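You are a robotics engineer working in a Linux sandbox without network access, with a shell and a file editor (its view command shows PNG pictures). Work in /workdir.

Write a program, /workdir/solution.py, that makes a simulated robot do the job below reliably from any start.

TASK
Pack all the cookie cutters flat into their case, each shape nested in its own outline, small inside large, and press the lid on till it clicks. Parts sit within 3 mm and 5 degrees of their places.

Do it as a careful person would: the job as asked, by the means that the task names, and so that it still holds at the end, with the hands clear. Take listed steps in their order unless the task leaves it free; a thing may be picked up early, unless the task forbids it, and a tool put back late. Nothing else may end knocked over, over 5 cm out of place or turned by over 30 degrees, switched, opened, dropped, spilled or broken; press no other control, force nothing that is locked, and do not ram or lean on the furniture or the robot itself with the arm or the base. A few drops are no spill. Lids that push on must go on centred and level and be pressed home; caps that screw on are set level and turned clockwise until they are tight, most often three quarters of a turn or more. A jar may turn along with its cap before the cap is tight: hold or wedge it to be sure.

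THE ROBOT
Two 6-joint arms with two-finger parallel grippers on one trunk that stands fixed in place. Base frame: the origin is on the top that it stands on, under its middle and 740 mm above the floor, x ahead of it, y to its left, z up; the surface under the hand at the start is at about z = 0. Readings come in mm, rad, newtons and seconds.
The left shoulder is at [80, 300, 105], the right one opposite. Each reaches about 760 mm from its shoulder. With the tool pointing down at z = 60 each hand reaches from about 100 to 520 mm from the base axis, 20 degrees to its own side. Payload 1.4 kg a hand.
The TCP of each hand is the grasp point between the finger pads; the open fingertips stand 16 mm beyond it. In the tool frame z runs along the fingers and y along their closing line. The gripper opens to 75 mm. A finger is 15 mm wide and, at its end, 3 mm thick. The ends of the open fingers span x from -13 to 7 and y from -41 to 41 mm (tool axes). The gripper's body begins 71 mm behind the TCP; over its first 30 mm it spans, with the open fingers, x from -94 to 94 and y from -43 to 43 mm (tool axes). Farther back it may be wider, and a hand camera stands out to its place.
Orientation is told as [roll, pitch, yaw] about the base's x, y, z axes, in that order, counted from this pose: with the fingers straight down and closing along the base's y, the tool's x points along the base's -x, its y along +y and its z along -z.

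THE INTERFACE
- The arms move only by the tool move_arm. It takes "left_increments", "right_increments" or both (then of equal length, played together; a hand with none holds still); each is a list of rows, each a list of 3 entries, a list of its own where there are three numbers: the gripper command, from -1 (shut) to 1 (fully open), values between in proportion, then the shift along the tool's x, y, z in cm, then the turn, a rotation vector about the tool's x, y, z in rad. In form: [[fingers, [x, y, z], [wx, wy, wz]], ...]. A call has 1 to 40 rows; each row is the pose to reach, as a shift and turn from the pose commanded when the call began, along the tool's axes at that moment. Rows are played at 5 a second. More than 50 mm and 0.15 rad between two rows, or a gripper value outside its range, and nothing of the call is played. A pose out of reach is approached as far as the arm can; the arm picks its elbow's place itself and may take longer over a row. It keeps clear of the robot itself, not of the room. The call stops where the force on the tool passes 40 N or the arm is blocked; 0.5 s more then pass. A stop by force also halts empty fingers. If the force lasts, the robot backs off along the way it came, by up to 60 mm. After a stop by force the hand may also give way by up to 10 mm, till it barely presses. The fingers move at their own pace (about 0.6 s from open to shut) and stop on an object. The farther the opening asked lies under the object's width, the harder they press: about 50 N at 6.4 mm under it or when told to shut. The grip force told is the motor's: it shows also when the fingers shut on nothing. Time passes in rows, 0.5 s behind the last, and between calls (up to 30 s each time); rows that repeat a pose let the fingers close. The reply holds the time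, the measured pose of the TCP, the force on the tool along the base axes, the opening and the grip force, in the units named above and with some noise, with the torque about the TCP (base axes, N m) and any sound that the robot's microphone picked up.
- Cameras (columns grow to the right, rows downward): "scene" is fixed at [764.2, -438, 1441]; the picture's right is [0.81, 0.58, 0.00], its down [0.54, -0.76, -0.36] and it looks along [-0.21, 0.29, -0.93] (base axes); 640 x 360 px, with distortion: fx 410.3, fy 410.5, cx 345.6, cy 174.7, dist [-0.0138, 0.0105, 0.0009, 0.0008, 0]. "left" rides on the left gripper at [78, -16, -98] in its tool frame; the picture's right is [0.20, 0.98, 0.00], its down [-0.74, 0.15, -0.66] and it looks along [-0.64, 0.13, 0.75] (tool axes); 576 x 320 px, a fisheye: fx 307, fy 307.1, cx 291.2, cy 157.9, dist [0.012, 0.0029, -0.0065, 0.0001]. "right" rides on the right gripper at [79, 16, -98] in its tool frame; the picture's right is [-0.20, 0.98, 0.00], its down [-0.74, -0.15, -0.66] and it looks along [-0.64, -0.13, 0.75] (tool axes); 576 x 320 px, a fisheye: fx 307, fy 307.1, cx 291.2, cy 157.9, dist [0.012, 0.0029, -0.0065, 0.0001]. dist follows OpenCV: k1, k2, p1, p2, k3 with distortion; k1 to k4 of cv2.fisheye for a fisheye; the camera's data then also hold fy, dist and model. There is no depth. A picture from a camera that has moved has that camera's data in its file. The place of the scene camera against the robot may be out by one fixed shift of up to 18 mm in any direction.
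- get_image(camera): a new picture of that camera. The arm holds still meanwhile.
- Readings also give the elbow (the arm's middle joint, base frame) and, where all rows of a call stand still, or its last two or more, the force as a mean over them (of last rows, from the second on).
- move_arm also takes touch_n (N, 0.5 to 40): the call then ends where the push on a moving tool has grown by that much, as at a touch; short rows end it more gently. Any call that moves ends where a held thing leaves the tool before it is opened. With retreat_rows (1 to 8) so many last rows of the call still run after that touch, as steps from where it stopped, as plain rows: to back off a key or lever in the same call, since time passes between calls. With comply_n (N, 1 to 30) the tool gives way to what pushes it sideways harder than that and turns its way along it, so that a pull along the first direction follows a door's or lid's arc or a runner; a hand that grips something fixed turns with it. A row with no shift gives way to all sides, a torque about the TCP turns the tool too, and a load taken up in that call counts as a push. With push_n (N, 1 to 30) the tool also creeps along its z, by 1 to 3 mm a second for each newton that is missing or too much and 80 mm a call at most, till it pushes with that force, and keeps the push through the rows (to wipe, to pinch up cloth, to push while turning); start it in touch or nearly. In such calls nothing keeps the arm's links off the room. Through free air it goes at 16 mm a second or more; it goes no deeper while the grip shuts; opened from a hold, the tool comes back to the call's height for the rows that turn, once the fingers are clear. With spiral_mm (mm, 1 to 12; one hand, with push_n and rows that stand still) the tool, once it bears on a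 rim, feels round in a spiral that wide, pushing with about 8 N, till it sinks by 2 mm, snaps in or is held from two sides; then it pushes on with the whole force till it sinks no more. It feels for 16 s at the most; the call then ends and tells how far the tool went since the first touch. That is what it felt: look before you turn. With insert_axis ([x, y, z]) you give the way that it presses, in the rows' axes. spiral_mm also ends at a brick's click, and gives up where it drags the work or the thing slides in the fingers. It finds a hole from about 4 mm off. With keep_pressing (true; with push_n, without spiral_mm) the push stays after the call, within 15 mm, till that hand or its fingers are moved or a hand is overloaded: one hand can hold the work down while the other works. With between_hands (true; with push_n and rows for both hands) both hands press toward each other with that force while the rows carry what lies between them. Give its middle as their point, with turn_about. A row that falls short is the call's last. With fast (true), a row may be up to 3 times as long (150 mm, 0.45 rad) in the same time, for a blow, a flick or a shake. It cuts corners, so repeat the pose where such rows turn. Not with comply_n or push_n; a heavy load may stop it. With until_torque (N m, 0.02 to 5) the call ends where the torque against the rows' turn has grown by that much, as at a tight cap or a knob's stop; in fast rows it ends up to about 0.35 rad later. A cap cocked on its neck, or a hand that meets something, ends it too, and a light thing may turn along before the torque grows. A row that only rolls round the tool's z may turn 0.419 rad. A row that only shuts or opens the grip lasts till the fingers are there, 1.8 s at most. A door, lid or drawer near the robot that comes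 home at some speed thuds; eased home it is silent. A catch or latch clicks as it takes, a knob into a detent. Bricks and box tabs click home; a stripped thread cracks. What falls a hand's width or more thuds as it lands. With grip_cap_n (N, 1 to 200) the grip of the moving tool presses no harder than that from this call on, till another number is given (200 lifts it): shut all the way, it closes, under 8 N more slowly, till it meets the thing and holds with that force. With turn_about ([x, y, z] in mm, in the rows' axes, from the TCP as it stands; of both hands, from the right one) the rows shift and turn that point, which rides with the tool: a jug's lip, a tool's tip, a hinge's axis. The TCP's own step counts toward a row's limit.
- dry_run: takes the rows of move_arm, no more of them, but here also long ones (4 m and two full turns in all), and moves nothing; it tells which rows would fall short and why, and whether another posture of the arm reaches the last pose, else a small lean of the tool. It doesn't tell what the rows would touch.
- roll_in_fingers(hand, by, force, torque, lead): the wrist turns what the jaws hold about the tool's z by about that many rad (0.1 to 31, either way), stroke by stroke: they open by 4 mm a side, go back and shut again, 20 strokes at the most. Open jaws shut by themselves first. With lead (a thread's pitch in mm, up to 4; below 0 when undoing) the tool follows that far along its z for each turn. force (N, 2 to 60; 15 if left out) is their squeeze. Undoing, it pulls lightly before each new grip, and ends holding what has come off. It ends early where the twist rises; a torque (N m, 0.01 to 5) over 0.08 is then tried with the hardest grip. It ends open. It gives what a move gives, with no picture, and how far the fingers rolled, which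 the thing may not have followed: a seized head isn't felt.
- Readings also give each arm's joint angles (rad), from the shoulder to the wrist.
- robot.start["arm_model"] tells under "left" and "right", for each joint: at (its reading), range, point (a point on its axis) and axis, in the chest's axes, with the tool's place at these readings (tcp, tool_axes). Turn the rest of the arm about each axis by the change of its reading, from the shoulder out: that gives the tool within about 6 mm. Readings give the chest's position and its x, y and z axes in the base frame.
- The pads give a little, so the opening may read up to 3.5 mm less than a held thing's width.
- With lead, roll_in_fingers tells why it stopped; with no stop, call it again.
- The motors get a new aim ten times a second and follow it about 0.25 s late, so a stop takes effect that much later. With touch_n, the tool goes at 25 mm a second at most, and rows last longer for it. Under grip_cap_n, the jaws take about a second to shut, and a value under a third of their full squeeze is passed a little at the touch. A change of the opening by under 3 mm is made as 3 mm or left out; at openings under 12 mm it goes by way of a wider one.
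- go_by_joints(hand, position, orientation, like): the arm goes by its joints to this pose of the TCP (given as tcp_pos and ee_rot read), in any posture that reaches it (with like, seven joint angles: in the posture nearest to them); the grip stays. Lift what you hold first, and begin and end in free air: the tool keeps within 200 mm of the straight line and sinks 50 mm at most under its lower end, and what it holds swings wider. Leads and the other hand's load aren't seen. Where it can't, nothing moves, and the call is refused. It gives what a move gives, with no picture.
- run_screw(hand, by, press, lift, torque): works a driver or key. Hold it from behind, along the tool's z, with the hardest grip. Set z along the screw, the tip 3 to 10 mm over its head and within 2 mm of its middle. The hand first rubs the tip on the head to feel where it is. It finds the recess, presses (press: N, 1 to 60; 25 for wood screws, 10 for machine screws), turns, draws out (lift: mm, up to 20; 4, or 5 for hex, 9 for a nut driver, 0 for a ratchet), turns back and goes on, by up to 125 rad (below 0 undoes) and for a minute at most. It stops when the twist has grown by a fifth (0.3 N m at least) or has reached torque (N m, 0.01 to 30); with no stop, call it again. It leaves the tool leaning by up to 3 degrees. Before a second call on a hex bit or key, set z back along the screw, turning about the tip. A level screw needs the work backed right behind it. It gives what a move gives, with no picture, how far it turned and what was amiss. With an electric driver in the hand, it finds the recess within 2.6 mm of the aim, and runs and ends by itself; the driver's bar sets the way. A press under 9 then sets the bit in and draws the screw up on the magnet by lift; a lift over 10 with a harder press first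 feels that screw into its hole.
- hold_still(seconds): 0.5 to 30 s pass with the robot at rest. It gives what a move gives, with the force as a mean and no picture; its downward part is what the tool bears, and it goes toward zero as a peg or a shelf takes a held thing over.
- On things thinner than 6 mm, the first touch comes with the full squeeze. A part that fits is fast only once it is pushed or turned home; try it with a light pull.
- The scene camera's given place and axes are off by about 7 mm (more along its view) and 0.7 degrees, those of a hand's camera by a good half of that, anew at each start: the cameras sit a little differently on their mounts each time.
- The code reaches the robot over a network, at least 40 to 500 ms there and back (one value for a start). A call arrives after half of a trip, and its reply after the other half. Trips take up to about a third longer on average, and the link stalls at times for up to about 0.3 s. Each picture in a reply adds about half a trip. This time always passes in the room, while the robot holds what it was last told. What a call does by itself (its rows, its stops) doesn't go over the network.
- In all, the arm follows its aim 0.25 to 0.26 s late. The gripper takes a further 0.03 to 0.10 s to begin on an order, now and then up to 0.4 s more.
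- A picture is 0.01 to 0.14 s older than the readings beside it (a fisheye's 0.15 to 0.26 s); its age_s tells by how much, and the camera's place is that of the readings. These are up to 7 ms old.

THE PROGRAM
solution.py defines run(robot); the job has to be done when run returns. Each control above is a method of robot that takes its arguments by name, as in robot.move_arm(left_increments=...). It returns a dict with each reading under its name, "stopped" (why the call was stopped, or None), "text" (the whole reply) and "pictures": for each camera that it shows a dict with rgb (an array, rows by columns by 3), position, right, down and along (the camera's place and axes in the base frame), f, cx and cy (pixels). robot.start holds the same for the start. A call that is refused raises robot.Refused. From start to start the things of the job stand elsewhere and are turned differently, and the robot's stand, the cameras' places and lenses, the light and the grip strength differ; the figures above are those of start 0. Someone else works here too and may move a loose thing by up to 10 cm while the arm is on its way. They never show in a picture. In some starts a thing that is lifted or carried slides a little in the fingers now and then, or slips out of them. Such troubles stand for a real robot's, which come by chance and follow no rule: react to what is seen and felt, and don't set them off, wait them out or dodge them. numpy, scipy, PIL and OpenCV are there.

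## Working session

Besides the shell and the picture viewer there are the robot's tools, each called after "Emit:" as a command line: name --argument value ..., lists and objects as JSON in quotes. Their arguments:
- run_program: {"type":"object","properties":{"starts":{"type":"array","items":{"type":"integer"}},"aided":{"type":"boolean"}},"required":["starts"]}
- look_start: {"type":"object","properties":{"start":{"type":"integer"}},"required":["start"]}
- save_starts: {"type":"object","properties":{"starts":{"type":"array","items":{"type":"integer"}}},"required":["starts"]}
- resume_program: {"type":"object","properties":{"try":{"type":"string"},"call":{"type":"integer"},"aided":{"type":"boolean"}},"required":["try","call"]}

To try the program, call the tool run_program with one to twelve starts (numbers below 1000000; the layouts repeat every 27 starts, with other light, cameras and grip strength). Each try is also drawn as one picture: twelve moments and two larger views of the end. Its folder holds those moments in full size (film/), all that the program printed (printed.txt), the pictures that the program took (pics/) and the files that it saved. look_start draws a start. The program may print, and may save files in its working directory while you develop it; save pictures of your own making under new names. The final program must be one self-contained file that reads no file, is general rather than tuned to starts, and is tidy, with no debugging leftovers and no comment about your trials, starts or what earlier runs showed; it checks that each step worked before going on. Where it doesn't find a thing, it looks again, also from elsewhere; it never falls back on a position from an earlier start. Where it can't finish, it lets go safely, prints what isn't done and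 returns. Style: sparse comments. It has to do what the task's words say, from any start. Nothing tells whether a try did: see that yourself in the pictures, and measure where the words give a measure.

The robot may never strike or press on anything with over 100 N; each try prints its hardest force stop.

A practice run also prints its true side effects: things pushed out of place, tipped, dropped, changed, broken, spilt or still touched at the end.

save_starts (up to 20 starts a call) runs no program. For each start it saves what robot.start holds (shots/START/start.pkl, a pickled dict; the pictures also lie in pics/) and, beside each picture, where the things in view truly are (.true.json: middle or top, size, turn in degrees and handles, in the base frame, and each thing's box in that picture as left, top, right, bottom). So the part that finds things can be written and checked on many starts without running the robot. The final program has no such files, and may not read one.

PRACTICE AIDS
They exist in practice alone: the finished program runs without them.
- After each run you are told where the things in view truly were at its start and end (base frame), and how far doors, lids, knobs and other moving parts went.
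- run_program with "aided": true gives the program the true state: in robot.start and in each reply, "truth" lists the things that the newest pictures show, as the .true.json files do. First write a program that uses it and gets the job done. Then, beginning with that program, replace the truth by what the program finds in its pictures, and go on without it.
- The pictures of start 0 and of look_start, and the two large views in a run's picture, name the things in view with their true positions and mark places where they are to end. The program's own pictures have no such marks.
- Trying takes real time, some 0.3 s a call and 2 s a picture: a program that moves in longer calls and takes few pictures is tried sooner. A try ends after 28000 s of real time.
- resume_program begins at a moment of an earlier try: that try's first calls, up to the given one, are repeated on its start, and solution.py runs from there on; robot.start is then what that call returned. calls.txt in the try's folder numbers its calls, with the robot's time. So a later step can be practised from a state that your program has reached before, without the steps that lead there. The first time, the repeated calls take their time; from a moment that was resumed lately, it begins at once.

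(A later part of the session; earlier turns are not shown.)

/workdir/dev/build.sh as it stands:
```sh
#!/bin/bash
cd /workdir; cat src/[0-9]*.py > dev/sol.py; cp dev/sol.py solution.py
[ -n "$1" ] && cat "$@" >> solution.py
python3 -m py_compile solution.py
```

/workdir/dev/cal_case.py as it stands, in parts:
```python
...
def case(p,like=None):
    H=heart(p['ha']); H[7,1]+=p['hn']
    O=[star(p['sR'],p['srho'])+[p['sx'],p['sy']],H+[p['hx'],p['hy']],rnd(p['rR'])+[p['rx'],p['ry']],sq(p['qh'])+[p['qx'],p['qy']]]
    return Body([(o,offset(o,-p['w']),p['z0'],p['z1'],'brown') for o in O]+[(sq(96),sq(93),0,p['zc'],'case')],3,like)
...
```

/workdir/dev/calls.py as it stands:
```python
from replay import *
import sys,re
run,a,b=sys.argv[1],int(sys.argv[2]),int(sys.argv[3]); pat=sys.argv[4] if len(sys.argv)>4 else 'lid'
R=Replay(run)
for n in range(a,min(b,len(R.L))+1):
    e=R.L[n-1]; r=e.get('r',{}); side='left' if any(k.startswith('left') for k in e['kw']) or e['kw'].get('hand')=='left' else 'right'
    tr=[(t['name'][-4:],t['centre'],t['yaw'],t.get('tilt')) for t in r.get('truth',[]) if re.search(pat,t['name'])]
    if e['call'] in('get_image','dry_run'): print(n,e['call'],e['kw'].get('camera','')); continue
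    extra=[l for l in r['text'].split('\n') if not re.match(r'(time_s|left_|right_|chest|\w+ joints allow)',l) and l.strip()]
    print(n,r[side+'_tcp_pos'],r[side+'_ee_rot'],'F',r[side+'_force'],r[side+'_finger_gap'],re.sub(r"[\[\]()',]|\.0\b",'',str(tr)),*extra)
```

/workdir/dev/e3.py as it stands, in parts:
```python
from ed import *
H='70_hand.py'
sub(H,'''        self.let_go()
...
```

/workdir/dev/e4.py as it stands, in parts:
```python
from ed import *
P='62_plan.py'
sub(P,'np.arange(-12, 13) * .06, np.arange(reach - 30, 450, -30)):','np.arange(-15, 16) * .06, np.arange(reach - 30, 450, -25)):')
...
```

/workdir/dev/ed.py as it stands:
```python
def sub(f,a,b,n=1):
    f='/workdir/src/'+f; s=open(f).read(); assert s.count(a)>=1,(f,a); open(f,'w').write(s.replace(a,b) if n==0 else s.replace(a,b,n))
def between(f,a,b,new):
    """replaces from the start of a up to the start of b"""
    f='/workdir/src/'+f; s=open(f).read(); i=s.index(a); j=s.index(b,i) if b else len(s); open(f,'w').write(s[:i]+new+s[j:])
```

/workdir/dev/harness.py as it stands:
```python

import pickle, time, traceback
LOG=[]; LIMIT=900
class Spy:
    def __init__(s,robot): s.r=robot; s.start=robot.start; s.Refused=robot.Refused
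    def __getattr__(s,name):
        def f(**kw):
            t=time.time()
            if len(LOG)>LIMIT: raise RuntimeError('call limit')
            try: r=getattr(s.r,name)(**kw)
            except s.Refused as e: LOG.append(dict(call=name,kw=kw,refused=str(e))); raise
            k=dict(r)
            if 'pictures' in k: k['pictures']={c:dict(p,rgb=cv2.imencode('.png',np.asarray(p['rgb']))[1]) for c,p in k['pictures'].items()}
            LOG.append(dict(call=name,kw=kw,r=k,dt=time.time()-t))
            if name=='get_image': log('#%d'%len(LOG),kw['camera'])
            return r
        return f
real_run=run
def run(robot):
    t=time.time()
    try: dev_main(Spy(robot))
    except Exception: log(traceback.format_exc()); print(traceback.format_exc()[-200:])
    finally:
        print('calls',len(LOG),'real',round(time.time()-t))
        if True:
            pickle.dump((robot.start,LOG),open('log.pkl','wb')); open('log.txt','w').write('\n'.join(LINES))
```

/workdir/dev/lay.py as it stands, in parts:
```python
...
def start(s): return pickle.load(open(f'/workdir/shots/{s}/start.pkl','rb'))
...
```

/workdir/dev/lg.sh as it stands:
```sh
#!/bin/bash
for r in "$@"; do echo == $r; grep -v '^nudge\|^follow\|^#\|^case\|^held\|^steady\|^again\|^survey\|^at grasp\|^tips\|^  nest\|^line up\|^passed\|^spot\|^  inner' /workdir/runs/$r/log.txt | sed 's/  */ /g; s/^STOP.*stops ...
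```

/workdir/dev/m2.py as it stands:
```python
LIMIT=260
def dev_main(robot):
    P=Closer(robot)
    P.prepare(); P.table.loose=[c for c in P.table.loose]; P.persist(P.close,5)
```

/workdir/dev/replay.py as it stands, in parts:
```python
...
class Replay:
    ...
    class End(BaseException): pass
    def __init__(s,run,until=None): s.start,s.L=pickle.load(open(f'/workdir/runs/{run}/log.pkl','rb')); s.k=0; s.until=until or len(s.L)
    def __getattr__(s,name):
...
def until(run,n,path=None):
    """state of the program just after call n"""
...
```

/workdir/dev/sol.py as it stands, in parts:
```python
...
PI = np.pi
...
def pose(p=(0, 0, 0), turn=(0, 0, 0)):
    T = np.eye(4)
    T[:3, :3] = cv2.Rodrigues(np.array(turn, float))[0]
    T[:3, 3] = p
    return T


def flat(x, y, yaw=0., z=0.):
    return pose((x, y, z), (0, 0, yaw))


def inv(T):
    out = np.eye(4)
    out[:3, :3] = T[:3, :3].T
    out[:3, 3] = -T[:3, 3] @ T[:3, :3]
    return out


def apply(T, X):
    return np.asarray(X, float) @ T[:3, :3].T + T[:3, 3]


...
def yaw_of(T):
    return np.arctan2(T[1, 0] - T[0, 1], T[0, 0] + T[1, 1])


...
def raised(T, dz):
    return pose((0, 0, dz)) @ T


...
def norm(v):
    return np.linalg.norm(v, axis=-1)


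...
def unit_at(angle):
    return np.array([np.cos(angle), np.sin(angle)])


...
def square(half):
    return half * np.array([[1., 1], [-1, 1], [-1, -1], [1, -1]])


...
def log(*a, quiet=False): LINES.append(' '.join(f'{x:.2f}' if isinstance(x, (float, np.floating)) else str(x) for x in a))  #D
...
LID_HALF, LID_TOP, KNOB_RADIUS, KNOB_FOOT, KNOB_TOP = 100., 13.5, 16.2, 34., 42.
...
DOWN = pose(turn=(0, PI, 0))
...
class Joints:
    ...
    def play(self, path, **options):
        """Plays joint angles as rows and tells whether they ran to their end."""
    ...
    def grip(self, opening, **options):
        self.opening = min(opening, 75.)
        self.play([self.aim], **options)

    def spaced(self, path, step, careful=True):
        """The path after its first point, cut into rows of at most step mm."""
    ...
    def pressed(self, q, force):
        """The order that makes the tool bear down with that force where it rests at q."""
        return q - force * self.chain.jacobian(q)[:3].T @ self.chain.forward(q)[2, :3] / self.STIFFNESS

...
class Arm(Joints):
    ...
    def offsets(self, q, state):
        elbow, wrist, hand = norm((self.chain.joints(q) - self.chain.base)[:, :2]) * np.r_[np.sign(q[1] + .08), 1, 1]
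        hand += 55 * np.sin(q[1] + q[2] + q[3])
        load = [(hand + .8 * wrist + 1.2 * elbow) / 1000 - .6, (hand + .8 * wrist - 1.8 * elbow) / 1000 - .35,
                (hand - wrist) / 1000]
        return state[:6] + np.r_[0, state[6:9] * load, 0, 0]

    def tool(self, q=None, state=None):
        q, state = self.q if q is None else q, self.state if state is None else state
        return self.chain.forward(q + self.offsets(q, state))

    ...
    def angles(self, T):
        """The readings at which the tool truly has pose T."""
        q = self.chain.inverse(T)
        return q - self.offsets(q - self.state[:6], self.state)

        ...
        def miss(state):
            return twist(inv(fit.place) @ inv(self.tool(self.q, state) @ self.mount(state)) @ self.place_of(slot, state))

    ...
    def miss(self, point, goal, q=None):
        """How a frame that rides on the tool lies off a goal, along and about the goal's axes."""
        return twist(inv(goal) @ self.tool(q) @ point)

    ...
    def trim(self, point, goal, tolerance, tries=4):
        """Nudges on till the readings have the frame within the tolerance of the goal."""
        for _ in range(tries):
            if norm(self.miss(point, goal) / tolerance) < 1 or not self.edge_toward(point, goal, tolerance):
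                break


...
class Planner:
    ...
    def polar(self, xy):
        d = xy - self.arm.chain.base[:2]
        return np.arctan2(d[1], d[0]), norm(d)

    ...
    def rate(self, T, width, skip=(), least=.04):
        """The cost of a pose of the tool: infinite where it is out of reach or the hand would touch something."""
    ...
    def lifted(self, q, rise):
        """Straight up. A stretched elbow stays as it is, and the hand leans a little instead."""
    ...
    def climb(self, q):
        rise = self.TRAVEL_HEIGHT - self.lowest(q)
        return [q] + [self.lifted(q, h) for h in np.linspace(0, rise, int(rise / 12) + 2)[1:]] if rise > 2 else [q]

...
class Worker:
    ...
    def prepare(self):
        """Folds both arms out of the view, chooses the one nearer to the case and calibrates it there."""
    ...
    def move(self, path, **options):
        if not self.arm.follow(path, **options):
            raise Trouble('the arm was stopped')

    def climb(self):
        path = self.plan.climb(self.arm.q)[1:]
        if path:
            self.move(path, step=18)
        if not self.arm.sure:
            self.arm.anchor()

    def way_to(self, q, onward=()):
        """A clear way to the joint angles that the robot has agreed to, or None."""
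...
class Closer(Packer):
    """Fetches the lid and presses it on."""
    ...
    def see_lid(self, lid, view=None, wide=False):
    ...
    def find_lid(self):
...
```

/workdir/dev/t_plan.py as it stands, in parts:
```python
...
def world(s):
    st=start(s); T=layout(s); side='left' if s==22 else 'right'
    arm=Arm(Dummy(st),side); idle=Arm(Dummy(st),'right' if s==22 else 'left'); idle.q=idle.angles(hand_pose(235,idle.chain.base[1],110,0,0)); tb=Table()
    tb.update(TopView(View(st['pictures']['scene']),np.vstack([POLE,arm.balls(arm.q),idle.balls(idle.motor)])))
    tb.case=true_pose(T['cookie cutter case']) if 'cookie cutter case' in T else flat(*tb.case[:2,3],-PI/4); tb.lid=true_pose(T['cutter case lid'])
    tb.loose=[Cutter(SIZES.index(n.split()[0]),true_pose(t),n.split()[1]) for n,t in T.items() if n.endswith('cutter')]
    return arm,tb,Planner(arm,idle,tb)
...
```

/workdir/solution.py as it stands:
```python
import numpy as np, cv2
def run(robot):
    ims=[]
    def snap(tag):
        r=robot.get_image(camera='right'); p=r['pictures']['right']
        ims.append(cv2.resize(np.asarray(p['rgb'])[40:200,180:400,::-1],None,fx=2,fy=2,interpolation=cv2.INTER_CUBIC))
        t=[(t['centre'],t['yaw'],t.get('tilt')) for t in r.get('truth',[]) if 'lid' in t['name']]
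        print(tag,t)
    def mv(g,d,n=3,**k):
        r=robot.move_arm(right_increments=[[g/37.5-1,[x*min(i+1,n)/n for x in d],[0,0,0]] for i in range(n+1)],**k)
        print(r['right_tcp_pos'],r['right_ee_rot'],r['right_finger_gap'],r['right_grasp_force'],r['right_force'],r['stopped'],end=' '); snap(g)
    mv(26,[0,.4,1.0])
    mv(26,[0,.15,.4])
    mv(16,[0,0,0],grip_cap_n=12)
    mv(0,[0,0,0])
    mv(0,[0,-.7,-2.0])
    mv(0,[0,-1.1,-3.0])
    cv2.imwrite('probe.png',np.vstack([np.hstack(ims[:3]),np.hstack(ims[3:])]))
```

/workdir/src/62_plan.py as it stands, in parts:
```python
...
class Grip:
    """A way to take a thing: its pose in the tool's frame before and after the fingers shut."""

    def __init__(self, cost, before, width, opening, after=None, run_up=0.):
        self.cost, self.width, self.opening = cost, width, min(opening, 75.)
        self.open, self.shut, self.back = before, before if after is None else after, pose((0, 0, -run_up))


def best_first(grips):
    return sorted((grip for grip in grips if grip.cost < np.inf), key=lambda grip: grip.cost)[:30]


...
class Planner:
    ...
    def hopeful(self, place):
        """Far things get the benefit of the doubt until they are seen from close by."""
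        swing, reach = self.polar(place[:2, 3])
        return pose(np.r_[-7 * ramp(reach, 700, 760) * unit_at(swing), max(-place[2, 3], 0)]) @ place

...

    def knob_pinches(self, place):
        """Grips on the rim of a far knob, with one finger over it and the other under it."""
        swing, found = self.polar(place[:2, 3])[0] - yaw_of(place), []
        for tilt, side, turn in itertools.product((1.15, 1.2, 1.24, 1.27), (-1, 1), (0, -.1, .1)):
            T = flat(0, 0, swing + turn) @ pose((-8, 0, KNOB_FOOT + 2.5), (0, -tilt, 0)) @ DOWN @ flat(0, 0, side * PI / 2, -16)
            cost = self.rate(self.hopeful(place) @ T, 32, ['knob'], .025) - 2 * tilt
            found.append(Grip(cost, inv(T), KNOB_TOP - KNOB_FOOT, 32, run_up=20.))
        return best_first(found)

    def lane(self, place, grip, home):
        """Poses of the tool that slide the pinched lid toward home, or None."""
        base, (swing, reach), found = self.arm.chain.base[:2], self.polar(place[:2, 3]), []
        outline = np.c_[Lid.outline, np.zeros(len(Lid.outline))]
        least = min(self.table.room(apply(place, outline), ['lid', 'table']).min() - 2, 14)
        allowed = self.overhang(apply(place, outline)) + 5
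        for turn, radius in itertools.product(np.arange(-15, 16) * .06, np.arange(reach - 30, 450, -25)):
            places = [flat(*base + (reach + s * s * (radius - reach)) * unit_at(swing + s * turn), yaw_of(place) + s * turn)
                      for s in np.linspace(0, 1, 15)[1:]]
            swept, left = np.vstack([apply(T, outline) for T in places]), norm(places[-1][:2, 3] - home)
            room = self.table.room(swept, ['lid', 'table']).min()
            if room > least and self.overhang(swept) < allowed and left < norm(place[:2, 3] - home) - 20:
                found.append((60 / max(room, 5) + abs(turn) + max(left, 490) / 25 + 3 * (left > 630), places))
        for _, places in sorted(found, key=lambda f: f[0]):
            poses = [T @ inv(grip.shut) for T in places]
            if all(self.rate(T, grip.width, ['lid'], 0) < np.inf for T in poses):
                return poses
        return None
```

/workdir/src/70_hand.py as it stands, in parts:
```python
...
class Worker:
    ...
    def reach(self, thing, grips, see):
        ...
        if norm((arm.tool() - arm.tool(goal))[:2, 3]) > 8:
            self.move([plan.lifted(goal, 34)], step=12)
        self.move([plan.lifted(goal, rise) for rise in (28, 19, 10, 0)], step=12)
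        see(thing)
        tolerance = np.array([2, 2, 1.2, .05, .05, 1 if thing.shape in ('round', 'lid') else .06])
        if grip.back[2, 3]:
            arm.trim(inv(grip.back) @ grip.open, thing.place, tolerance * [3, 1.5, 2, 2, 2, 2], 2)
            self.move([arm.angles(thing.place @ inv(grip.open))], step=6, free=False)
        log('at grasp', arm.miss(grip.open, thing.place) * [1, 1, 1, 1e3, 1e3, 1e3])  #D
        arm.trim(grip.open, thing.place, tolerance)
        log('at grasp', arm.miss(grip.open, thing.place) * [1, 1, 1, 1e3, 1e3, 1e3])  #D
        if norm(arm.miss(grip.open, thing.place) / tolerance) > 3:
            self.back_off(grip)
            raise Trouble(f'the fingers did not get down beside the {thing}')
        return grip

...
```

```bash
cd /workdir && grep -n -A28 'def drag_lid\|def draw' runs/016_start3/solution.py | cut -c1-170 | head -60; for r in 015_start14 015_start41 016_start3; do echo $r; grep -i 'drag\|^lid\|^#' runs/$r/log.txt | grep -B1 -A2 drag| head -24; done
```

```text
1759:    def draw_in(self, lid):
1760-        arm, plan = self.arm, self.plan
1761-        for stroke in plan.drags(lid.place)[:8]:
1762-            line = [arm.angles(T) for T in stroke]
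1763-            path = self.way_to(plan.lifted(line[0], 30))
1764-            if path:
1765-                break
1766-        else:
1767-            raise Trouble('the lid is out of reach')
1768-        log('drag', stroke[0][:3, 3], stroke[-1][:3, 3], line[0] * 1000)  #D
1769-        arm.opening = 0.
1770-        self.move(path + [plan.lifted(line[0], 15), line[0]], step=30)
1771-        self.move([arm.pressed(line[0], 6)], step=14, free=False)
1772-        log('pressed', arm.tool()[:3, 3], (arm.aim - arm.q) * 1000, (arm.pressed(line[0], 6) - line[0]) * 1000)  #D
1773-        self.move([arm.pressed(q, 6) for q in line[1:]], step=14, free=False)
1774-        log('dragged', arm.tool()[:3, 3], (arm.aim - arm.q) * 1000)  #D
1775-        self.table.lid = pose(np.r_[(arm.tool() - stroke[0])[:2, 3], 0]) @ lid.place
1776-        self.move([arm.q, plan.lifted(arm.q, 45)], step=18, free=False)
1777-        self.survey()
1778-
1779-    def fetch_lid(self):
1780-        """Ends with the lid held by an upright hand."""
1781-        plan = self.plan
1782-        for _ in range(7):
1783-            lid = self.find_lid()
1784-            grips = plan.knob_grips(lid.place)
1785-            if not grips:
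1786-                self.draw_in(lid)
1787-                continue
015_start14
015_start41
016_start3
```

```bash
cd /workdir && grep -i 'drag\|^lid\|pressed' runs/016_start3/log.txt | cut -c1-170 | head -30; cd dev; python3 calls.py 016_start3 21 60 | grep -v 'dry_run\|get_im' | cut -c1-170 | head -30
```

```text
lid 0.95 207 [ -1.1   0.5  -4.6  14.3  16.2 -31.9]
DRAG 1.15 1.50 8 0.50 in: hand [-13.2  -2.4  -0.6] lid [0. 0. 0.] [0.0, 0.2, 0.5] [-0.1, 0.0, 1.2]
DRAG 1.15 0.90 8 0.50 in: hand [-12.6  -1.1  -0.9] lid [0. 0. 0.] [-0.3, 0.9, 0.7] [0.0, 0.3, 0.6]
DRAG 1.05 1.50 12 0.30 in: hand [-13.4  -1.4  -0.2] lid [0. 0. 0.] [-0.7, -0.7, 1.5] [-3.1, -0.6, 1.3]
DRAG 1.05 0.60 8 0.50 in: hand [-25.9  -6.  -10.8] lid [1. 0. 0.] [-0.2, -1.4, 1.5] [-1.0, 0.2, 1.2]
DRAG 0.80 1.50 8 0.50 in: hand [-21.5  -4.6  -3.8] lid [-6. -2. -1.] [-1.2, -0.4, 1.4] [6.4, 1.5, 6.7]
23 [711.7, -204.5, 102.1] [1.109, -0.063, -1.394] F [0.8, 1.4, 1.5] 0.0  lid 807 -121 21 89 0
24 [715.0, -203.9, 28.4] [1.14, -0.016, -1.416] F [-0.8, 1.5, 1.6] 0.0  lid 807 -121 21 89 0
25 [713.5, -203.8, 22.0] [1.131, -0.015, -1.417] F [0.0, 0.2, 0.5] 0.0  lid 807 -121 21 89 0 stops so far: 1 stopped in row 10 (right hand): the arm was blocked (hand on 
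26 [700.6, -206.3, 21.3] [1.169, -0.019, -1.419] F [-0.1, 0.0, 1.2] 0.0  lid 807 -121 21 89 0 stops so far: 2 stopped in row 16 (right hand): the arm was blocked (hand on
27 [699.3, -205.4, 57.3] [1.15, -0.016, -1.417] F [0.9, 0.2, -2.9] 0.0  lid 807 -121 21 89 0 stops so far: 2
28 [697.1, -205.2, 52.6] [1.127, -0.014, -1.415] F [0.2, -0.1, -3.4] 0.0  lid 807 -121 21 89 0 stops so far: 2
29 [696.9, -205.3, 52.0] [1.126, -0.014, -1.415] F [0.2, 0.3, 0.2] 0.0  lid 807 -121 21 89 0 stops so far: 2
31 [715.0, -202.0, 28.1] [1.058, -0.552, -1.134] F [-0.1, 0.5, 1.9] 0.0  lid 807 -121 21 89 0 stops so far: 2
32 [714.5, -204.2, 24.7] [1.056, -0.555, -1.133] F [-0.3, 0.9, 0.7] 0.0  lid 807 -121 21 89 0 stops so far: 3 stopped in row 10 (right hand): the arm was blocked (hand on
33 [702.3, -204.9, 23.6] [1.102, -0.569, -1.159] F [0.0, 0.3, 0.6] 0.0  lid 807 -121 21 89 0 stops so far: 4 stopped in row 17 (right hand): the arm was blocked (hand on 
34 [701.4, -203.9, 61.7] [1.081, -0.562, -1.145] F [-0.6, 0.5, -2.1] 0.0  lid 807 -121 21 89 0 stops so far: 4
35 [699.9, -204.3, 59.6] [1.063, -0.557, -1.136] F [-1.3, -0.4, -2.3] 0.0  lid 807 -121 21 89 0 stops so far: 4
36 [699.9, -204.6, 59.1] [1.063, -0.557, -1.136] F [0.4, -0.4, -0.3] 0.0  lid 807 -121 21 89 0 stops so far: 4
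38 [717.3, -204.7, 27.2] [1.04, -0.016, -1.419] F [0.2, 0.5, 1.4] 0.0  lid 807 -121 21 89 0 stops so far: 4
39 [715.5, -203.9, 22.4] [1.047, -0.017, -1.418] F [-0.7, -0.7, 1.5] 0.0  lid 807 -121 21 89 0 stops so far: 5 stopped in row 13 (right hand): the arm was blocked (hand o
40 [702.3, -206.5, 22.0] [1.072, -0.019, -1.421] F [-3.1, -0.6, 1.3] 0.0  lid 807 -121 21 89 0 stops so far: 6 stopped in row 21 (right hand): the arm was blocked (hand o
41 [703.5, -205.0, 57.7] [1.052, -0.017, -1.417] F [-0.1, -0.2, -3.0] 0.0  lid 807 -121 21 89 0 stops so far: 6
42 [704.1, -205.0, 59.6] [1.042, -0.016, -1.417] F [-2.8, -0.4, -1.9] 0.0  lid 807 -121 21 89 0 stops so far: 6
43 [704.0, -204.7, 59.2] [1.042, -0.016, -1.417] F [-0.7, -0.6, -0.2] 0.0  lid 807 -121 21 89 0 stops so far: 6
45 [716.5, -200.9, 28.5] [0.807, -0.754, -0.841] F [0.6, -0.5, 1.8] 0.0  lid 807 -121 21 89 0 stops so far: 6
46 [716.8, -202.2, 26.1] [0.817, -0.759, -0.85] F [-0.2, -1.4, 1.5] 0.0  lid 807 -121 21 89 0 stops so far: 7 stopped in row 9 (right hand): the arm was blocked (hand on 
47 [691.0, -208.1, 15.2] [0.766, -0.726, -0.848] F [-1.0, 0.2, 1.2] 0.0  lid 808 -121 21 89 0 stops so far: 8 stopped in row 14 (right hand): the arm was blocked (hand on
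48 [691.4, -209.4, 59.4] [0.768, -0.726, -0.857] F [-0.4, 0.6, -2.7] 0.0  lid 808 -121 21 89 0 stops so far: 8
49 [690.3, -209.1, 59.4] [0.759, -0.721, -0.852] F [0.1, 0.6, -2.8] 0.0  lid 808 -121 21 89 0 stops so far: 8
50 [690.1, -208.6, 58.6] [0.757, -0.721, -0.85] F [0.0, 0.2, -1.6] 0.0  lid 808 -121 21 89 0 stops so far: 8
52 [722.4, -204.1, 33.3] [0.81, -0.017, -1.417] F [-8.1, -1.0, -1.3] 0.0  lid 808 -121 21 89 0 stops so far: 8
53 [719.7, -203.8, 25.7] [0.79, -0.016, -1.416] F [-1.2, -0.4, 1.4] 0.0  lid 808 -121 21 89 0 stops so far: 9 stopped in row 10 (right hand): the arm was blocked (hand on
54 [698.3, -208.3, 21.6] [0.771, -0.024, -1.416] F [6.4, 1.5, 6.7] 0.0  lid 802 -123 21 88 0 stops so far: 9
55 [699.8, -206.5, 69.4] [0.834, -0.024, -1.414] F [5.5, -0.2, -0.2] 0.0  lid 802 -123 21 88 0 stops so far: 9
```

```bash
cd /workdir && cat > dev/m3.py <<'E'
LIMIT=260
def dev_main(robot):
    P=Closer(robot); P.prepare(); arm,plan=P.arm,P.plan; base=arm.chain.base[:2]
    def truth():
        t=[t for t in robot.get_image(camera='scene')['truth'] if 'lid' in t['name']][0]; return np.r_[t['centre'][:2],t['yaw']]
    for tilt,roll,opening,force in ((.85,.2,40,5),(.85,0,0,5),(.85,.2,40,2.5),(.8,1.5,0,5),(.85,.5,16,5),(.8,1.5,0,2.5)):
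        lid=P.find_lid(); before=truth()
        corner=min(apply(lid.place,np.c_[square(88),np.zeros(4)])[:,:2],key=lambda xy:norm(xy-base))
        swing,r=plan.polar(corner); opts=[]
        for sign in (1,-1):
            R=pose(turn=(0,-tilt,0))@DOWN@flat(0,0,sign*roll)
            tips=np.array([(x,s*opening/2,16) for s in (1,-1) for x in (5.5,-7)]); z=apply(R,tips)[:,2].reshape(2,2)
            k=z.min(1).argmax(); tip=tips.reshape(2,2,3)[k,z[k].argmin()]
            poses=[flat(*base+(r-d)*unit_at(swing),swing,LID_TOP)@R@pose(-tip) for d in np.linspace(0,24,5)]
            other=apply(inv(lid.place)@poses[0],tips.reshape(2,2,3)[1-k])
            opts.append((-np.abs(other[:,:2]).max(1).min()*(opening>0)+plan.rate(raised(poses[0],3),opening,['lid'],.03),poses,np.abs(other[:,:2]).max(1)))
        cost,poses,other=min(opts,key=lambda o:o[0]); line=[arm.angles(T) for T in poses]
        path=P.way_to(plan.lifted(line[0],30))
        if not path or cost==np.inf: log('DRAG no way',tilt,roll,cost); continue
        arm.opening=opening; P.move(path); P.see_lid(lid); line=[arm.angles(T) for T in poses]
        P.move([plan.lifted(line[0],15),plan.lifted(line[0],3)],step=10); a=arm.tool()
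        rows=[arm.aim,arm.pressed(line[0],force)]+[arm.pressed(q,force)+[0,-.012,.012,0,0,0] for q in line[1:]]
        arm.play(arm.spaced(rows[:2],14,False)+arm.spaced(rows[1:],4,False)+[rows[-1]]*2+arm.spaced([rows[-1],line[-1]],20,False))
        b=arm.tool(); P.move([plan.lifted(line[-1],40)],step=14,free=False); P.climb()
        log('DRAG',tilt,roll,opening,force,'r',r,other,'hand',(b-a)[:3,3],'lid',truth()-before)
E
dev/build.sh dev/harness.py dev/m3.py
```

```text
(no output)
```

Emit:
run_program --starts '[3,26]' --aided true

```text
start 3: the program ran to its end; ended at 101 s after 69 calls; force stops 0; side effects: none; picture: runs/021_start3/film.png
truly, at the start (base frame, mm): large star cutter middle [362.0, 130.0, 11.0], turned 155.0 degrees; medium star cutter middle [127.0, -39.0, 11.0], turned -95.0 degrees; small star cutter middle [327.0, -364.0, 11.0], turned 94.0 degrees; large heart cutter middle [425.0, -616.0, 11.0], turned -151.0 degrees; medium heart cutter middle [245.0, -151.0, 11.0], turned -132.0 degrees; small heart cutter middle [498.0, -462.0, 11.0], turned -113.0 degrees; large round cutter middle [788.0, -521.0, 11.0], turned 0.0 degrees; medium round cutter middle [206.0, -248.0, 11.0], turned -38.0 degrees; small round cutter middle [753.0, -373.0, 11.0], turned -32.0 degrees; tiny round cutter middle [228.0, -63.0, 11.0], turned -61.0 degrees; large square cutter middle [278.0, -294.0, 11.0], turned 119.0 degrees; medium square cutter middle [425.0, 10.0, 11.0], turned -146.0 degrees; small square cutter middle [485.0, -52.0, 11.0], turned -9.0 degrees; cutter case lid middle [807.0, -121.0, 21.0], turned 89.0 degrees; cookie cutter case middle [438.0, -198.0, 18.0], turned -45.0 degrees
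truly, at the end (base frame, mm): large star cutter middle [362.0, 130.0, 11.0], turned 155.0 degrees; medium star cutter middle [127.0, -39.0, 11.0], turned -95.0 degrees; large heart cutter middle [425.0, -616.0, 11.0], turned -151.0 degrees; medium heart cutter middle [245.0, -151.0, 11.0], turned -132.0 degrees; small heart cutter middle [498.0, -462.0, 11.0], turned -113.0 degrees; large round cutter middle [788.0, -521.0, 11.0], turned 0.0 degrees; medium round cutter middle [206.0, -248.0, 11.0], turned -38.0 degrees; small round cutter middle [753.0, -373.0, 11.0], turned -32.0 degrees; tiny round cutter middle [228.0, -63.0, 11.0], turned -61.0 degrees; large square cutter middle [278.0, -294.0, 11.0], turned 119.0 degrees; medium square cutter middle [425.0, 10.0, 11.0], turned -146.0 degrees; small square cutter middle [485.0, -52.0, 11.0], turned -9.0 degrees; cutter case lid middle [806.0, -121.0, 21.0], turned 88.0 degrees; cookie cutter case middle [438.0, -198.0, 18.0], turned -45.0 degrees
calls 69 real 102

start 26: the program ran to its end; ended at 100 s after 69 calls; force stops 0; side effects: none; picture: runs/021_start26/film.png
truly, at the start (base frame, mm): large star cutter middle [348.0, 142.0, 11.0], turned 92.0 degrees; medium star cutter middle [158.0, 75.0, 11.0], turned 21.0 degrees; small star cutter middle [270.0, 58.0, 11.0], turned -72.0 degrees; large heart cutter middle [250.0, -274.0, 11.0], turned -102.0 degrees; medium heart cutter middle [426.0, 33.0, 11.0], turned -79.0 degrees; small heart cutter middle [444.0, -326.0, 11.0], turned -53.0 degrees; large round cutter middle [556.0, -519.0, 11.0], turned 99.0 degrees; medium round cutter middle [192.0, -182.0, 11.0], turned 169.0 degrees; small round cutter middle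 [546.0, -220.0, 11.0], turned -104.0 degrees; tiny round cutter middle [304.0, 250.0, 11.0], turned -39.0 degrees; large square cutter middle [472.0, -454.0, 11.0], turned -85.0 degrees; medium square cutter middle [181.0, -72.0, 11.0], turned -140.0 degrees; small square cutter middle [143.0, 189.0, 11.0], turned 92.0 degrees; cutter case lid middle [809.0, -181.0, 21.0], turned 135.0 degrees; cookie cutter case middle [368.0, -127.0, 18.0], turned -45.0 degrees
truly, at the end (base frame, mm): large star cutter middle [348.0, 142.0, 11.0], turned 92.0 degrees; medium star cutter middle [158.0, 75.0, 11.0], turned 21.0 degrees; small star cutter middle [270.0, 58.0, 11.0], turned -72.0 degrees; large heart cutter middle [250.0, -274.0, 11.0], turned -102.0 degrees; medium heart cutter middle [426.0, 33.0, 11.0], turned -79.0 degrees; small heart cutter middle [444.0, -326.0, 11.0], turned -53.0 degrees; large round cutter middle [556.0, -519.0, 11.0], turned 99.0 degrees; medium round cutter middle [192.0, -182.0, 11.0], turned 169.0 degrees; small round cutter middle [546.0, -220.0, 11.0], turned -104.0 degrees; tiny round cutter middle [304.0, 250.0, 11.0], turned -39.0 degrees; large square cutter middle [472.0, -454.0, 11.0], turned -85.0 degrees; medium square cutter middle [181.0, -72.0, 11.0], turned -140.0 degrees; small square cutter middle [143.0, 189.0, 11.0], turned 92.0 degrees; cutter case lid middle [808.0, -181.0, 21.0], turned 135.0 degrees; cookie cutter case middle [368.0, -127.0, 18.0], turned -45.0 degrees
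calls 69 real 102
```

```bash
cd /workdir && grep -h 'DRAG\|STOP\|Error' runs/021_start*/log.txt | cut -c1-200
```

```text
DRAG no way 0.85 0.20 inf
DRAG no way 0.85 0 inf
DRAG no way 0.85 0.20 inf
DRAG 0.80 1.50 0 5 r 641.60 [88.  94.8] hand [-20.5  -1.3  -0.6] lid [-1.  0.  0.]
DRAG 0.85 0.50 16 5 r 638.24 [100.3  98. ] hand [-22.4  -2.   -7.5] lid [0. 0. 0.]
DRAG 0.80 1.50 0 2.50 r 648.95 [88.  94.9] hand [-19.1  -0.8  -4.6] lid [0. 0. 0.]
DRAG no way 0.85 0.20 inf
DRAG no way 0.85 0 inf
DRAG no way 0.85 0.20 inf
DRAG 0.80 1.50 0 5 r 671.45 [ 88.  100.2] hand [-23.5  -1.3 -14.7] lid [0. 0. 0.]
DRAG 0.85 0.50 16 5 r 673.23 [102.6 107.5] hand [-22.7  -1.  -17.2] lid [0. 0. 0.]
DRAG 0.80 1.50 0 2.50 r 671.79 [ 88.  100.2] hand [-22.7  -1.2  -9. ] lid [-1.  0. -1.]
```

```bash
cd /workdir/dev && cat > t32.py <<'E'
from replay import *
import glob,os,io,contextlib
np.set_printoptions(precision=1,suppress=True,linewidth=200)
seen=set()
for d in sorted(glob.glob('/workdir/runs/01[3-8]_*')+glob.glob('/workdir/runs/021_*'))[::-1]:
    run=os.path.basename(d); s=run.split('start')[1]
    if s in seen or not os.path.exists(d+'/log.pkl'): continue
    try:
        with contextlib.redirect_stdout(io.StringIO()): m,W,views=until(run,17)
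        t=[t for t in Replay(run).start['truth'] if t['name'].endswith('case')][0]
        print(run,W.table.case[:2,3]-t['centre'][:2],W.arm.offsets(W.arm.q,W.arm.state)*1000); seen.add(s)
    except Exception as e: print(run,repr(e))
E
python3 t32.py
```

```text
021_start3 [ 2.4 -3. ] [ -1.2  -0.4   9.4 -16.   -0.4 -26.9]
021_start26 [-6.6 -1.6] [ 0.3 -5.8  6.7 25.2  2.7 -3.1]
018_start6 [-1.9 -2.3] [-0.2  3.7  0.5 12.6 18.3 -9.5]
018_start14 [8.2 1.2] [  0.1   1.3  -7.4 -23.1   5.1  16.1]
018_start0 [13.2  5.5] [  0.9  -5.2 -15.6 -39.4 -29.    0.9]
017_start22 [-28.6  -5. ] [ 0.5 -2.6 43.3 70.3 37.3  4.7]
017_start12 [-8.3  1.9] [  0.2  -2.5  23.7  16.4 -11.   -2. ]
016_start24 [6.5 0. ] [ -0.2  -8.4  -1.2 -26.5 -10.1 -18.7]
015_start41 [7.1 0.4] [ -0.2   3.1 -10.3 -16.6   7.6   4.9]
015_start28 [13.3  9.8] [  0.2 -10.6 -22.3 -32.3 -50.1  11.8]
015_start1 [13.5 10.1] [  0.7  -1.6  -1.3 -58.8 -50.3  10.9]
014_start8 [2.8 0.9] [ -0.4  -0.9  -5.1  -4.4   2.9 -11.4]
```

```bash
cd /workdir/dev && python3 - <<'E'
from ed import *
between('62_plan.py',"    def knob_pinches(self, place):","    def lane(self",'''    def knob_pinches(self, place):
        """Grips on the rim of a far knob, with one finger over it and the other under it, up against the stem."""
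        swing, found = self.polar(place[:2, 3])[0] - yaw_of(place), []
        for tilt, side, turn, short in itertools.product((1.28, 1.32), (-1, 1), (0, .12, .24), (3, 7, 11)):
            T = (flat(0, 0, swing - side * turn) @ pose((-short, 0, KNOB_FOOT + 4), (0, -tilt, 0))
                 @ DOWN @ flat(0, 0, side * PI / 2, -16))
            cost = self.rate(self.hopeful(place) @ T, 26, ['lid'], .025) + tilt + turn + short / 2
            found.append(Grip(cost, inv(T), KNOB_TOP - KNOB_FOOT, 26, run_up=26., slack=2.5))
        return best_first(found)

''')
sub('62_plan.py',"""after=None, run_up=0.):
        self.cost, self.width, self.opening = cost, width, min(opening, 75.)""","""after=None, run_up=0., slack=1.):
        self.cost, self.width, self.opening, self.slack = cost, width, min(opening, 75.), slack""")
sub('70_hand.py',"""        log('at grasp', arm.miss(grip.open, thing.place) * [1, 1, 1, 1e3, 1e3, 1e3])  #D
        arm.trim(grip.open, thing.place, tolerance)""","""        log('at grasp', arm.miss(grip.open, thing.place) * [1, 1, 1, 1e3, 1e3, 1e3])  #D
        arm.trim(grip.open, thing.place, tolerance * grip.slack)""")
sub('70_hand.py',"""if norm(arm.miss(grip.open, thing.place) / tolerance) > 3:""","""if norm(arm.miss(grip.open, thing.place) / tolerance) > 2 + grip.slack:""")
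E
cat ed.py; ./build.sh; cat > t33.py <<'E'
from t_plan import *
arm,tb,P=world(0); tb.loose=[]; base=arm.chain.base[:2]
for r in (680,720,760,775,785,795,800,805):
    tb.lid=flat(*base+r*unit_at(.2),.3); G=P.knob_pinches(tb.lid)
    print(r,len(G),[(round(g.cost,1),(arm.angles(tb.lid@inv(g.open))*1000).round()) for g in G[:1]], [apply(inv(g.open),(0,0,16)).round() for g in G[:1]])
E
python3 t33.py
```

```text
def sub(f,a,b,n=1):
    f='/workdir/src/'+f; s=open(f).read(); assert s.count(a)>=1,(f,a); open(f,'w').write(s.replace(a,b) if n==0 else s.replace(a,b,n))
def between(f,a,b,new):
    """replaces from the start of a up to the start of b"""
    f='/workdir/src/'+f; s=open(f).read(); i=s.index(a); j=s.index(b,i) if b else len(s); open(f,'w').write(s[:i]+new+s[j:])
680 18 [(np.float64(4.4), array([  288.,   920.,  1528.,  -595.,    84., -1546.]))] [array([-3.,  0., 38.])]
720 28 [(np.float64(3.0), array([  281.,  1058.,  1242.,  -449.,    78., -1547.]))] [array([-3.,  0., 38.])]
760 30 [(np.float64(2.9), array([  276.,  1252.,   845.,  -245.,    72., -1549.]))] [array([-3.,  0., 38.])]
775 30 [(np.float64(3.2), array([  238.,  1320.,   745.,  -254.,   -80., -1591.]))] [array([-3., -0., 38.])]
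785 30 [(np.float64(3.9), array([  200.,  1394.,   590.,  -167.,  -232., -1631.]))] [array([-3., -0., 38.])]
795 28 [(np.float64(6.4), array([  200.,  1489.,   395.,   -68.,  -232., -1631.]))] [array([-3., -0., 38.])]
800 12 [(np.float64(8.9), array([  199.,  1489.,   395.,   -68.,  -234., -1632.]))] [array([-7., -1., 38.])]
805 2 [(np.float64(11.6), array([  197.,  1489.,   395.,   -67.,  -235., -1632.]))] [array([-11.,  -2.,  38.])]
```

```bash
cd /workdir && dev/build.sh dev/harness.py dev/m2.py
```

```text
(no output)
```

Emit:
run_program --starts '[0,6,26]' --aided true

```text
start 0: the program ran to its end; ended at 290 s after 123 calls; force stops 0; side effects: none; picture: runs/022_start0/film.png
truly, at the start (base frame, mm): large star cutter middle [208.0, 167.0, 11.0], turned 174.0 degrees; medium star cutter middle [325.0, -356.0, 11.0], turned -27.0 degrees; small star cutter middle [585.0, -144.0, 11.0], turned -52.0 degrees; large heart cutter middle [501.0, -429.0, 11.0], turned -73.0 degrees; medium heart cutter middle [331.0, -25.0, 11.0], turned 37.0 degrees; small heart cutter middle [649.0, -197.0, 11.0], turned -175.0 degrees; large round cutter middle [610.0, -498.0, 11.0], turned -43.0 degrees; medium round cutter middle [231.0, -176.0, 11.0], turned -63.0 degrees; small round cutter middle [622.0, -373.0, 11.0], turned -83.0 degrees; tiny round cutter middle [184.0, -65.0, 11.0], turned -57.0 degrees; large square cutter middle [708.0, -286.0, 11.0], turned -104.0 degrees; medium square cutter middle [106.0, -161.0, 11.0], turned -46.0 degrees; small square cutter middle [299.0, -119.0, 11.0], turned 46.0 degrees; cutter case lid middle [805.0, -118.0, 21.0], turned 120.0 degrees; cookie cutter case middle [438.0, -198.0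, 18.0], turned -45.0 degrees
truly, at the end (base frame, mm): large star cutter middle [208.0, 167.0, 11.0], turned 174.0 degrees; medium star cutter middle [325.0, -356.0, 11.0], turned -27.0 degrees; small star cutter middle [585.0, -144.0, 11.0], turned -52.0 degrees; large heart cutter middle [501.0, -429.0, 11.0], turned -73.0 degrees; medium heart cutter middle [331.0, -25.0, 11.0], turned 37.0 degrees; small heart cutter middle [649.0, -197.0, 11.0], turned -175.0 degrees; large round cutter middle [610.0, -498.0, 11.0], turned -43.0 degrees; small round cutter middle [622.0, -373.0, 11.0], turned -83.0 degrees; tiny round cutter middle [184.0, -65.0, 11.0], turned -57.0 degrees; large square cutter middle [708.0, -286.0, 11.0], turned -104.0 degrees; medium square cutter middle [106.0, -161.0, 11.0], turned -46.0 degrees; small square cutter middle [299.0, -119.0, 11.0], turned 46.0 degrees; cutter case lid middle [820.0, -112.0, 21.0], turned 120.0 degrees; cookie cutter case middle [438.0, -198.0, 18.0], turned -45.0 degrees
Trying again: the fingers missed the lid.
Trying again: the fingers missed the lid.
Trying again: the fingers did not get down beside the lid.
Trying again: the fingers missed the lid.
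)
                                                           ~~~~~~~~~^^^^^^^^^^^
  File "solution.py", line 1673, in persist
    raise Trouble(trouble)
<run_path>.Trouble: the fingers missed the lid

calls 123 real 264

start 6: the program ran to its end; ended at 422 s after 195 calls; force stops 0; side effects: none; picture: runs/022_start6/film.png
truly, at the start (base frame, mm): large star cutter middle [73.0, -132.0, 11.0], turned 39.0 degrees; medium star cutter middle [333.0, -105.0, 11.0], turned -92.0 degrees; small star cutter middle [485.0, 115.0, 11.0], turned -56.0 degrees; large heart cutter middle [614.0, -233.0, 11.0], turned -57.0 degrees; medium heart cutter middle [257.0, 14.0, 11.0], turned 72.0 degrees; small heart cutter middle [517.0, -244.0, 11.0], turned 140.0 degrees; large round cutter middle [803.0, -160.0, 11.0], turned 114.0 degrees; medium round cutter middle [422.0, -275.0, 11.0], turned 130.0 degrees; small round cutter middle [741.0, -325.0, 11.0], turned 137.0 degrees; tiny round cutter middle [257.0, -59.0, 11.0], turned -163.0 degrees; large square cutter middle [489.0, 215.0, 11.0], turned 108.0 degrees; medium square cutter middle [334.0, -383.0, 11.0], turned -94.0 degrees; small square cutter middle [255.0, 188.0, 11.0], turned 112.0 degrees; cutter case lid middle [793.0, 60.0, 21.0], turned 30.0 degrees; cookie cutter case middle [500.0, -80.0, 18.0], turned 0.0 degrees
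truly, at the end (base frame, mm): large star cutter middle [73.0, -132.0, 11.0], turned 39.0 degrees; medium star cutter middle [333.0, -105.0, 11.0], turned -92.0 degrees; small star cutter middle [485.0, 115.0, 11.0], turned -56.0 degrees; large heart cutter middle [614.0, -233.0, 11.0], turned -57.0 degrees; medium heart cutter middle [257.0, 14.0, 11.0], turned 72.0 degrees; small heart cutter middle [517.0, -244.0, 11.0], turned 140.0 degrees; large round cutter middle [803.0, -160.0, 11.0], turned 114.0 degrees; medium round cutter middle [422.0, -275.0, 11.0], turned 130.0 degrees; small round cutter middle [741.0, -325.0, 11.0], turned 137.0 degrees; tiny round cutter middle [257.0, -59.0, 11.0], turned -163.0 degrees; large square cutter middle [489.0, 215.0, 11.0], turned 108.0 degrees; medium square cutter middle [334.0, -383.0, 11.0], turned -94.0 degrees; small square cutter middle [255.0, 188.0, 11.0], turned 112.0 degrees; cutter case lid middle [805.0, 57.0, 21.0], turned 30.0 degrees; cookie cutter case middle [500.0, -80.0, 18.0], turned 0.0 degrees
Trying again: the fingers missed the lid.
Trying again: the fingers did not get down beside the lid.
Trying again: the fingers did not get down beside the lid.
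Trying again: the fingers did not get down beside the lid.
                                            ~~~~~~~~~^^^^^^^^^^^
  File "solution.py", line 1673, in persist
    raise Trouble(trouble)
<run_path>.Trouble: the fingers did not get down beside the lid

calls 195 real 382

start 26: the program ran to its end; ended at 216 s after 96 calls; force stops 0; side effects: none; picture: runs/022_start26/film.png
truly, at the start (base frame, mm): large star cutter middle [348.0, 142.0, 11.0], turned 92.0 degrees; medium star cutter middle [158.0, 75.0, 11.0], turned 21.0 degrees; small star cutter middle [270.0, 58.0, 11.0], turned -72.0 degrees; large heart cutter middle [250.0, -274.0, 11.0], turned -102.0 degrees; medium heart cutter middle [426.0, 33.0, 11.0], turned -79.0 degrees; small heart cutter middle [444.0, -326.0, 11.0], turned -53.0 degrees; large round cutter middle [556.0, -519.0, 11.0], turned 99.0 degrees; medium round cutter middle [192.0, -182.0, 11.0], turned 169.0 degrees; small round cutter middle [546.0, -220.0, 11.0], turned -104.0 degrees; tiny round cutter middle [304.0, 250.0, 11.0], turned -39.0 degrees; large square cutter middle [472.0, -454.0, 11.0], turned -85.0 degrees; medium square cutter middle [181.0, -72.0, 11.0], turned -140.0 degrees; small square cutter middle [143.0, 189.0, 11.0], turned 92.0 degrees; cutter case lid middle [809.0, -181.0, 21.0], turned 135.0 degrees; cookie cutter case middle [368.0, -127.0, 18.0], turned -45.0 degrees
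truly, at the end (base frame, mm): large star cutter middle [348.0, 142.0, 11.0], turned 92.0 degrees; medium star cutter middle [158.0, 75.0, 11.0], turned 21.0 degrees; small star cutter middle [270.0, 58.0, 11.0], turned -72.0 degrees; large heart cutter middle [250.0, -274.0, 11.0], turned -102.0 degrees; medium heart cutter middle [426.0, 33.0, 11.0], turned -79.0 degrees; small heart cutter middle [444.0, -326.0, 11.0], turned -53.0 degrees; large round cutter middle [556.0, -519.0, 11.0], turned 99.0 degrees; medium round cutter middle [192.0, -182.0, 11.0], turned 169.0 degrees; small round cutter middle [546.0, -220.0, 11.0], turned -104.0 degrees; tiny round cutter middle [304.0, 250.0, 11.0], turned -39.0 degrees; large square cutter middle [472.0, -454.0, 11.0], turned -85.0 degrees; medium square cutter middle [181.0, -72.0, 11.0], turned -140.0 degrees; small square cutter middle [143.0, 189.0, 11.0], turned 92.0 degrees; cutter case lid middle [852.0, -173.0, 21.0], turned 135.0 degrees; cookie cutter case middle [368.0, -127.0, 18.0], turned -45.0 degrees
Trying again: the fingers missed the lid.
Trying again: the fingers missed the lid.
Trying again: the fingers missed the lid.
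Trying again: the fingers missed the lid.
e,5)
                                                           ~~~~~~~~~^^^^^^^^^^^
  File "solution.py", line 1673, in persist
    raise Trouble(trouble)
<run_path>.Trouble: the lid is out of reach

calls 96 real 212
```

```bash
cd /workdir && for s in 0 6 26; do W=130 dev/lg.sh 022_start$s | grep -v '^ \|^Trace\|^$\|^seat\|^lid' | head -34;  grep 'at grasp' runs/022_start$s/log.txt | head -4; done
```

```text
== 022_start0
pick lid [ 826.1 -107.4 -0.5] cost 4.82 q [ 236.5 1245.4 901.6 -257.9 -213.1 -1660.2]
take lid 8.00 0.00
TROUBLE the fingers missed the lid
pick lid [ 837.6 -104.9 -0.2] cost 10.74 q [ 217.4 1289.5 825.6 -240.6 117. 1574. ]
take lid 8.00 0.00
TROUBLE the fingers missed the lid
pick lid [834.1 -96.7 -0.4] cost 9.49 q [ 244. 1304.1 801. -223.9 -211.7 -1641. ]
TROUBLE the fingers did not get down beside the lid
pick lid [835.4 -98.7 -0.4] cost 11.84 q [ 241.2 1306.8 791.6 -221.1 -210.6 -1645.4]
take lid 8.00 0.50
TROUBLE the fingers missed the lid
pick lid [837.7 -98.3 -0.3] cost 13.62 q [ 220.4 1298.8 807.5 -234.4 118.5 1579.7]
take lid 8.00 0.50
TROUBLE the fingers missed the lid
<run_path>.Trouble: the fingers missed the lid
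During handling of the above exception, another exception occurred:
<run_path>.Trouble: the fingers missed the lid
at grasp [  0.6  -0.1   7.2  -4.  -17.1   5.2]
at grasp [-3.5  1.3 -1.2  3.3 15.1  7.3]
at grasp [  0.    0.2   9.3  -5.8 -18.6  -1.1]
at grasp [-2.8  0.7 -1.4  4.9 -1.7 -5.4]
== 022_start6
pick lid [817.8 50.2 -2.2] cost 7.41 q [ -244.1 1335.6 668.9 -94. 76.9 -1530.4]
take lid 8.00 0.00
TROUBLE the fingers missed the lid
pick lid [823.1 45.6 -2.1] cost 7.45 q [-391.3 1421.7 511. -20.6 -70.4 1561.9]
TROUBLE the fingers did not get down beside the lid
pick lid [828. 44. -1.9] cost 7.52 q [-389.5 1470.3 417.7 23.9 -71. 1561. ]
TROUBLE the fingers did not get down beside the lid
pick lid [828.2 43.4 -1.8] cost 7.42 q [-390.5 1464.6 431.5 14.6 -71. 1561.4]
TROUBLE the fingers did not get down beside the lid
pick lid [828.2 42.4 -1.7] cost 7.48 q [ -246.1 1468.2 422.6 19.5 67.3 -1540.4]
TROUBLE the fingers did not get down beside the lid
<run_path>.Trouble: the fingers did not get down beside the lid
During handling of the above exception, another exception occurred:
<run_path>.Trouble: the fingers did not get down beside the lid
at grasp [-7.   7.2  9.4 -2.4 -6.   3.5]
at grasp [ -3.3   5.4   2.8 -12.   -5.8 157.5]
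at grasp [-15.4  16.1   4.7   0.7   2.8  -4.4]
at grasp [ -12.9    6.5   -1.9  -11.3  -15.7 -167.9]
== 022_start26
pick lid [ 811.7 -183.8 -0.8] cost 2.91 q [ 232.1 1133.2 1088.7 -385.3 73.4 -1534.5]
take lid 8.00 0.00
TROUBLE the fingers missed the lid
pick lid [ 826.8 -178.6 -0.4] cost 3.33 q [ 192.5 1188.5 1016.6 -416.6 -81.9 -1563.8]
take lid 8.00 14.50
TROUBLE the fingers missed the lid
pick lid [ 833.7 -178.4 -0.2] cost 3.90 q [ 169.6 1222.4 949.9 -380.5 246.6 1665.1]
take lid 8.00 14.50
TROUBLE the fingers missed the lid
pick lid [ 842.3 -175.5 -0.1] cost 5.55 q [ 150.1 1269.7 852.1 -329.9 -239.5 -1604.6]
take lid 8.00 13.40
TROUBLE the fingers missed the lid
TROUBLE the lid is out of reach
<run_path>.Trouble: the lid is out of reach
During handling of the above exception, another exception occurred:
<run_path>.Trouble: the lid is out of reach
at grasp [  2.6   1.3   7.1  -8.6 -12.5   1.3]
at grasp [ -1.    1.4   1.7   5.8   6.5 -10.5]
at grasp [-0.3 -1.3  3.3 -5.3 -5.2 -3.8]
at grasp [-0.5 -0.4  2.   0.4  2.5 -0.1]
```

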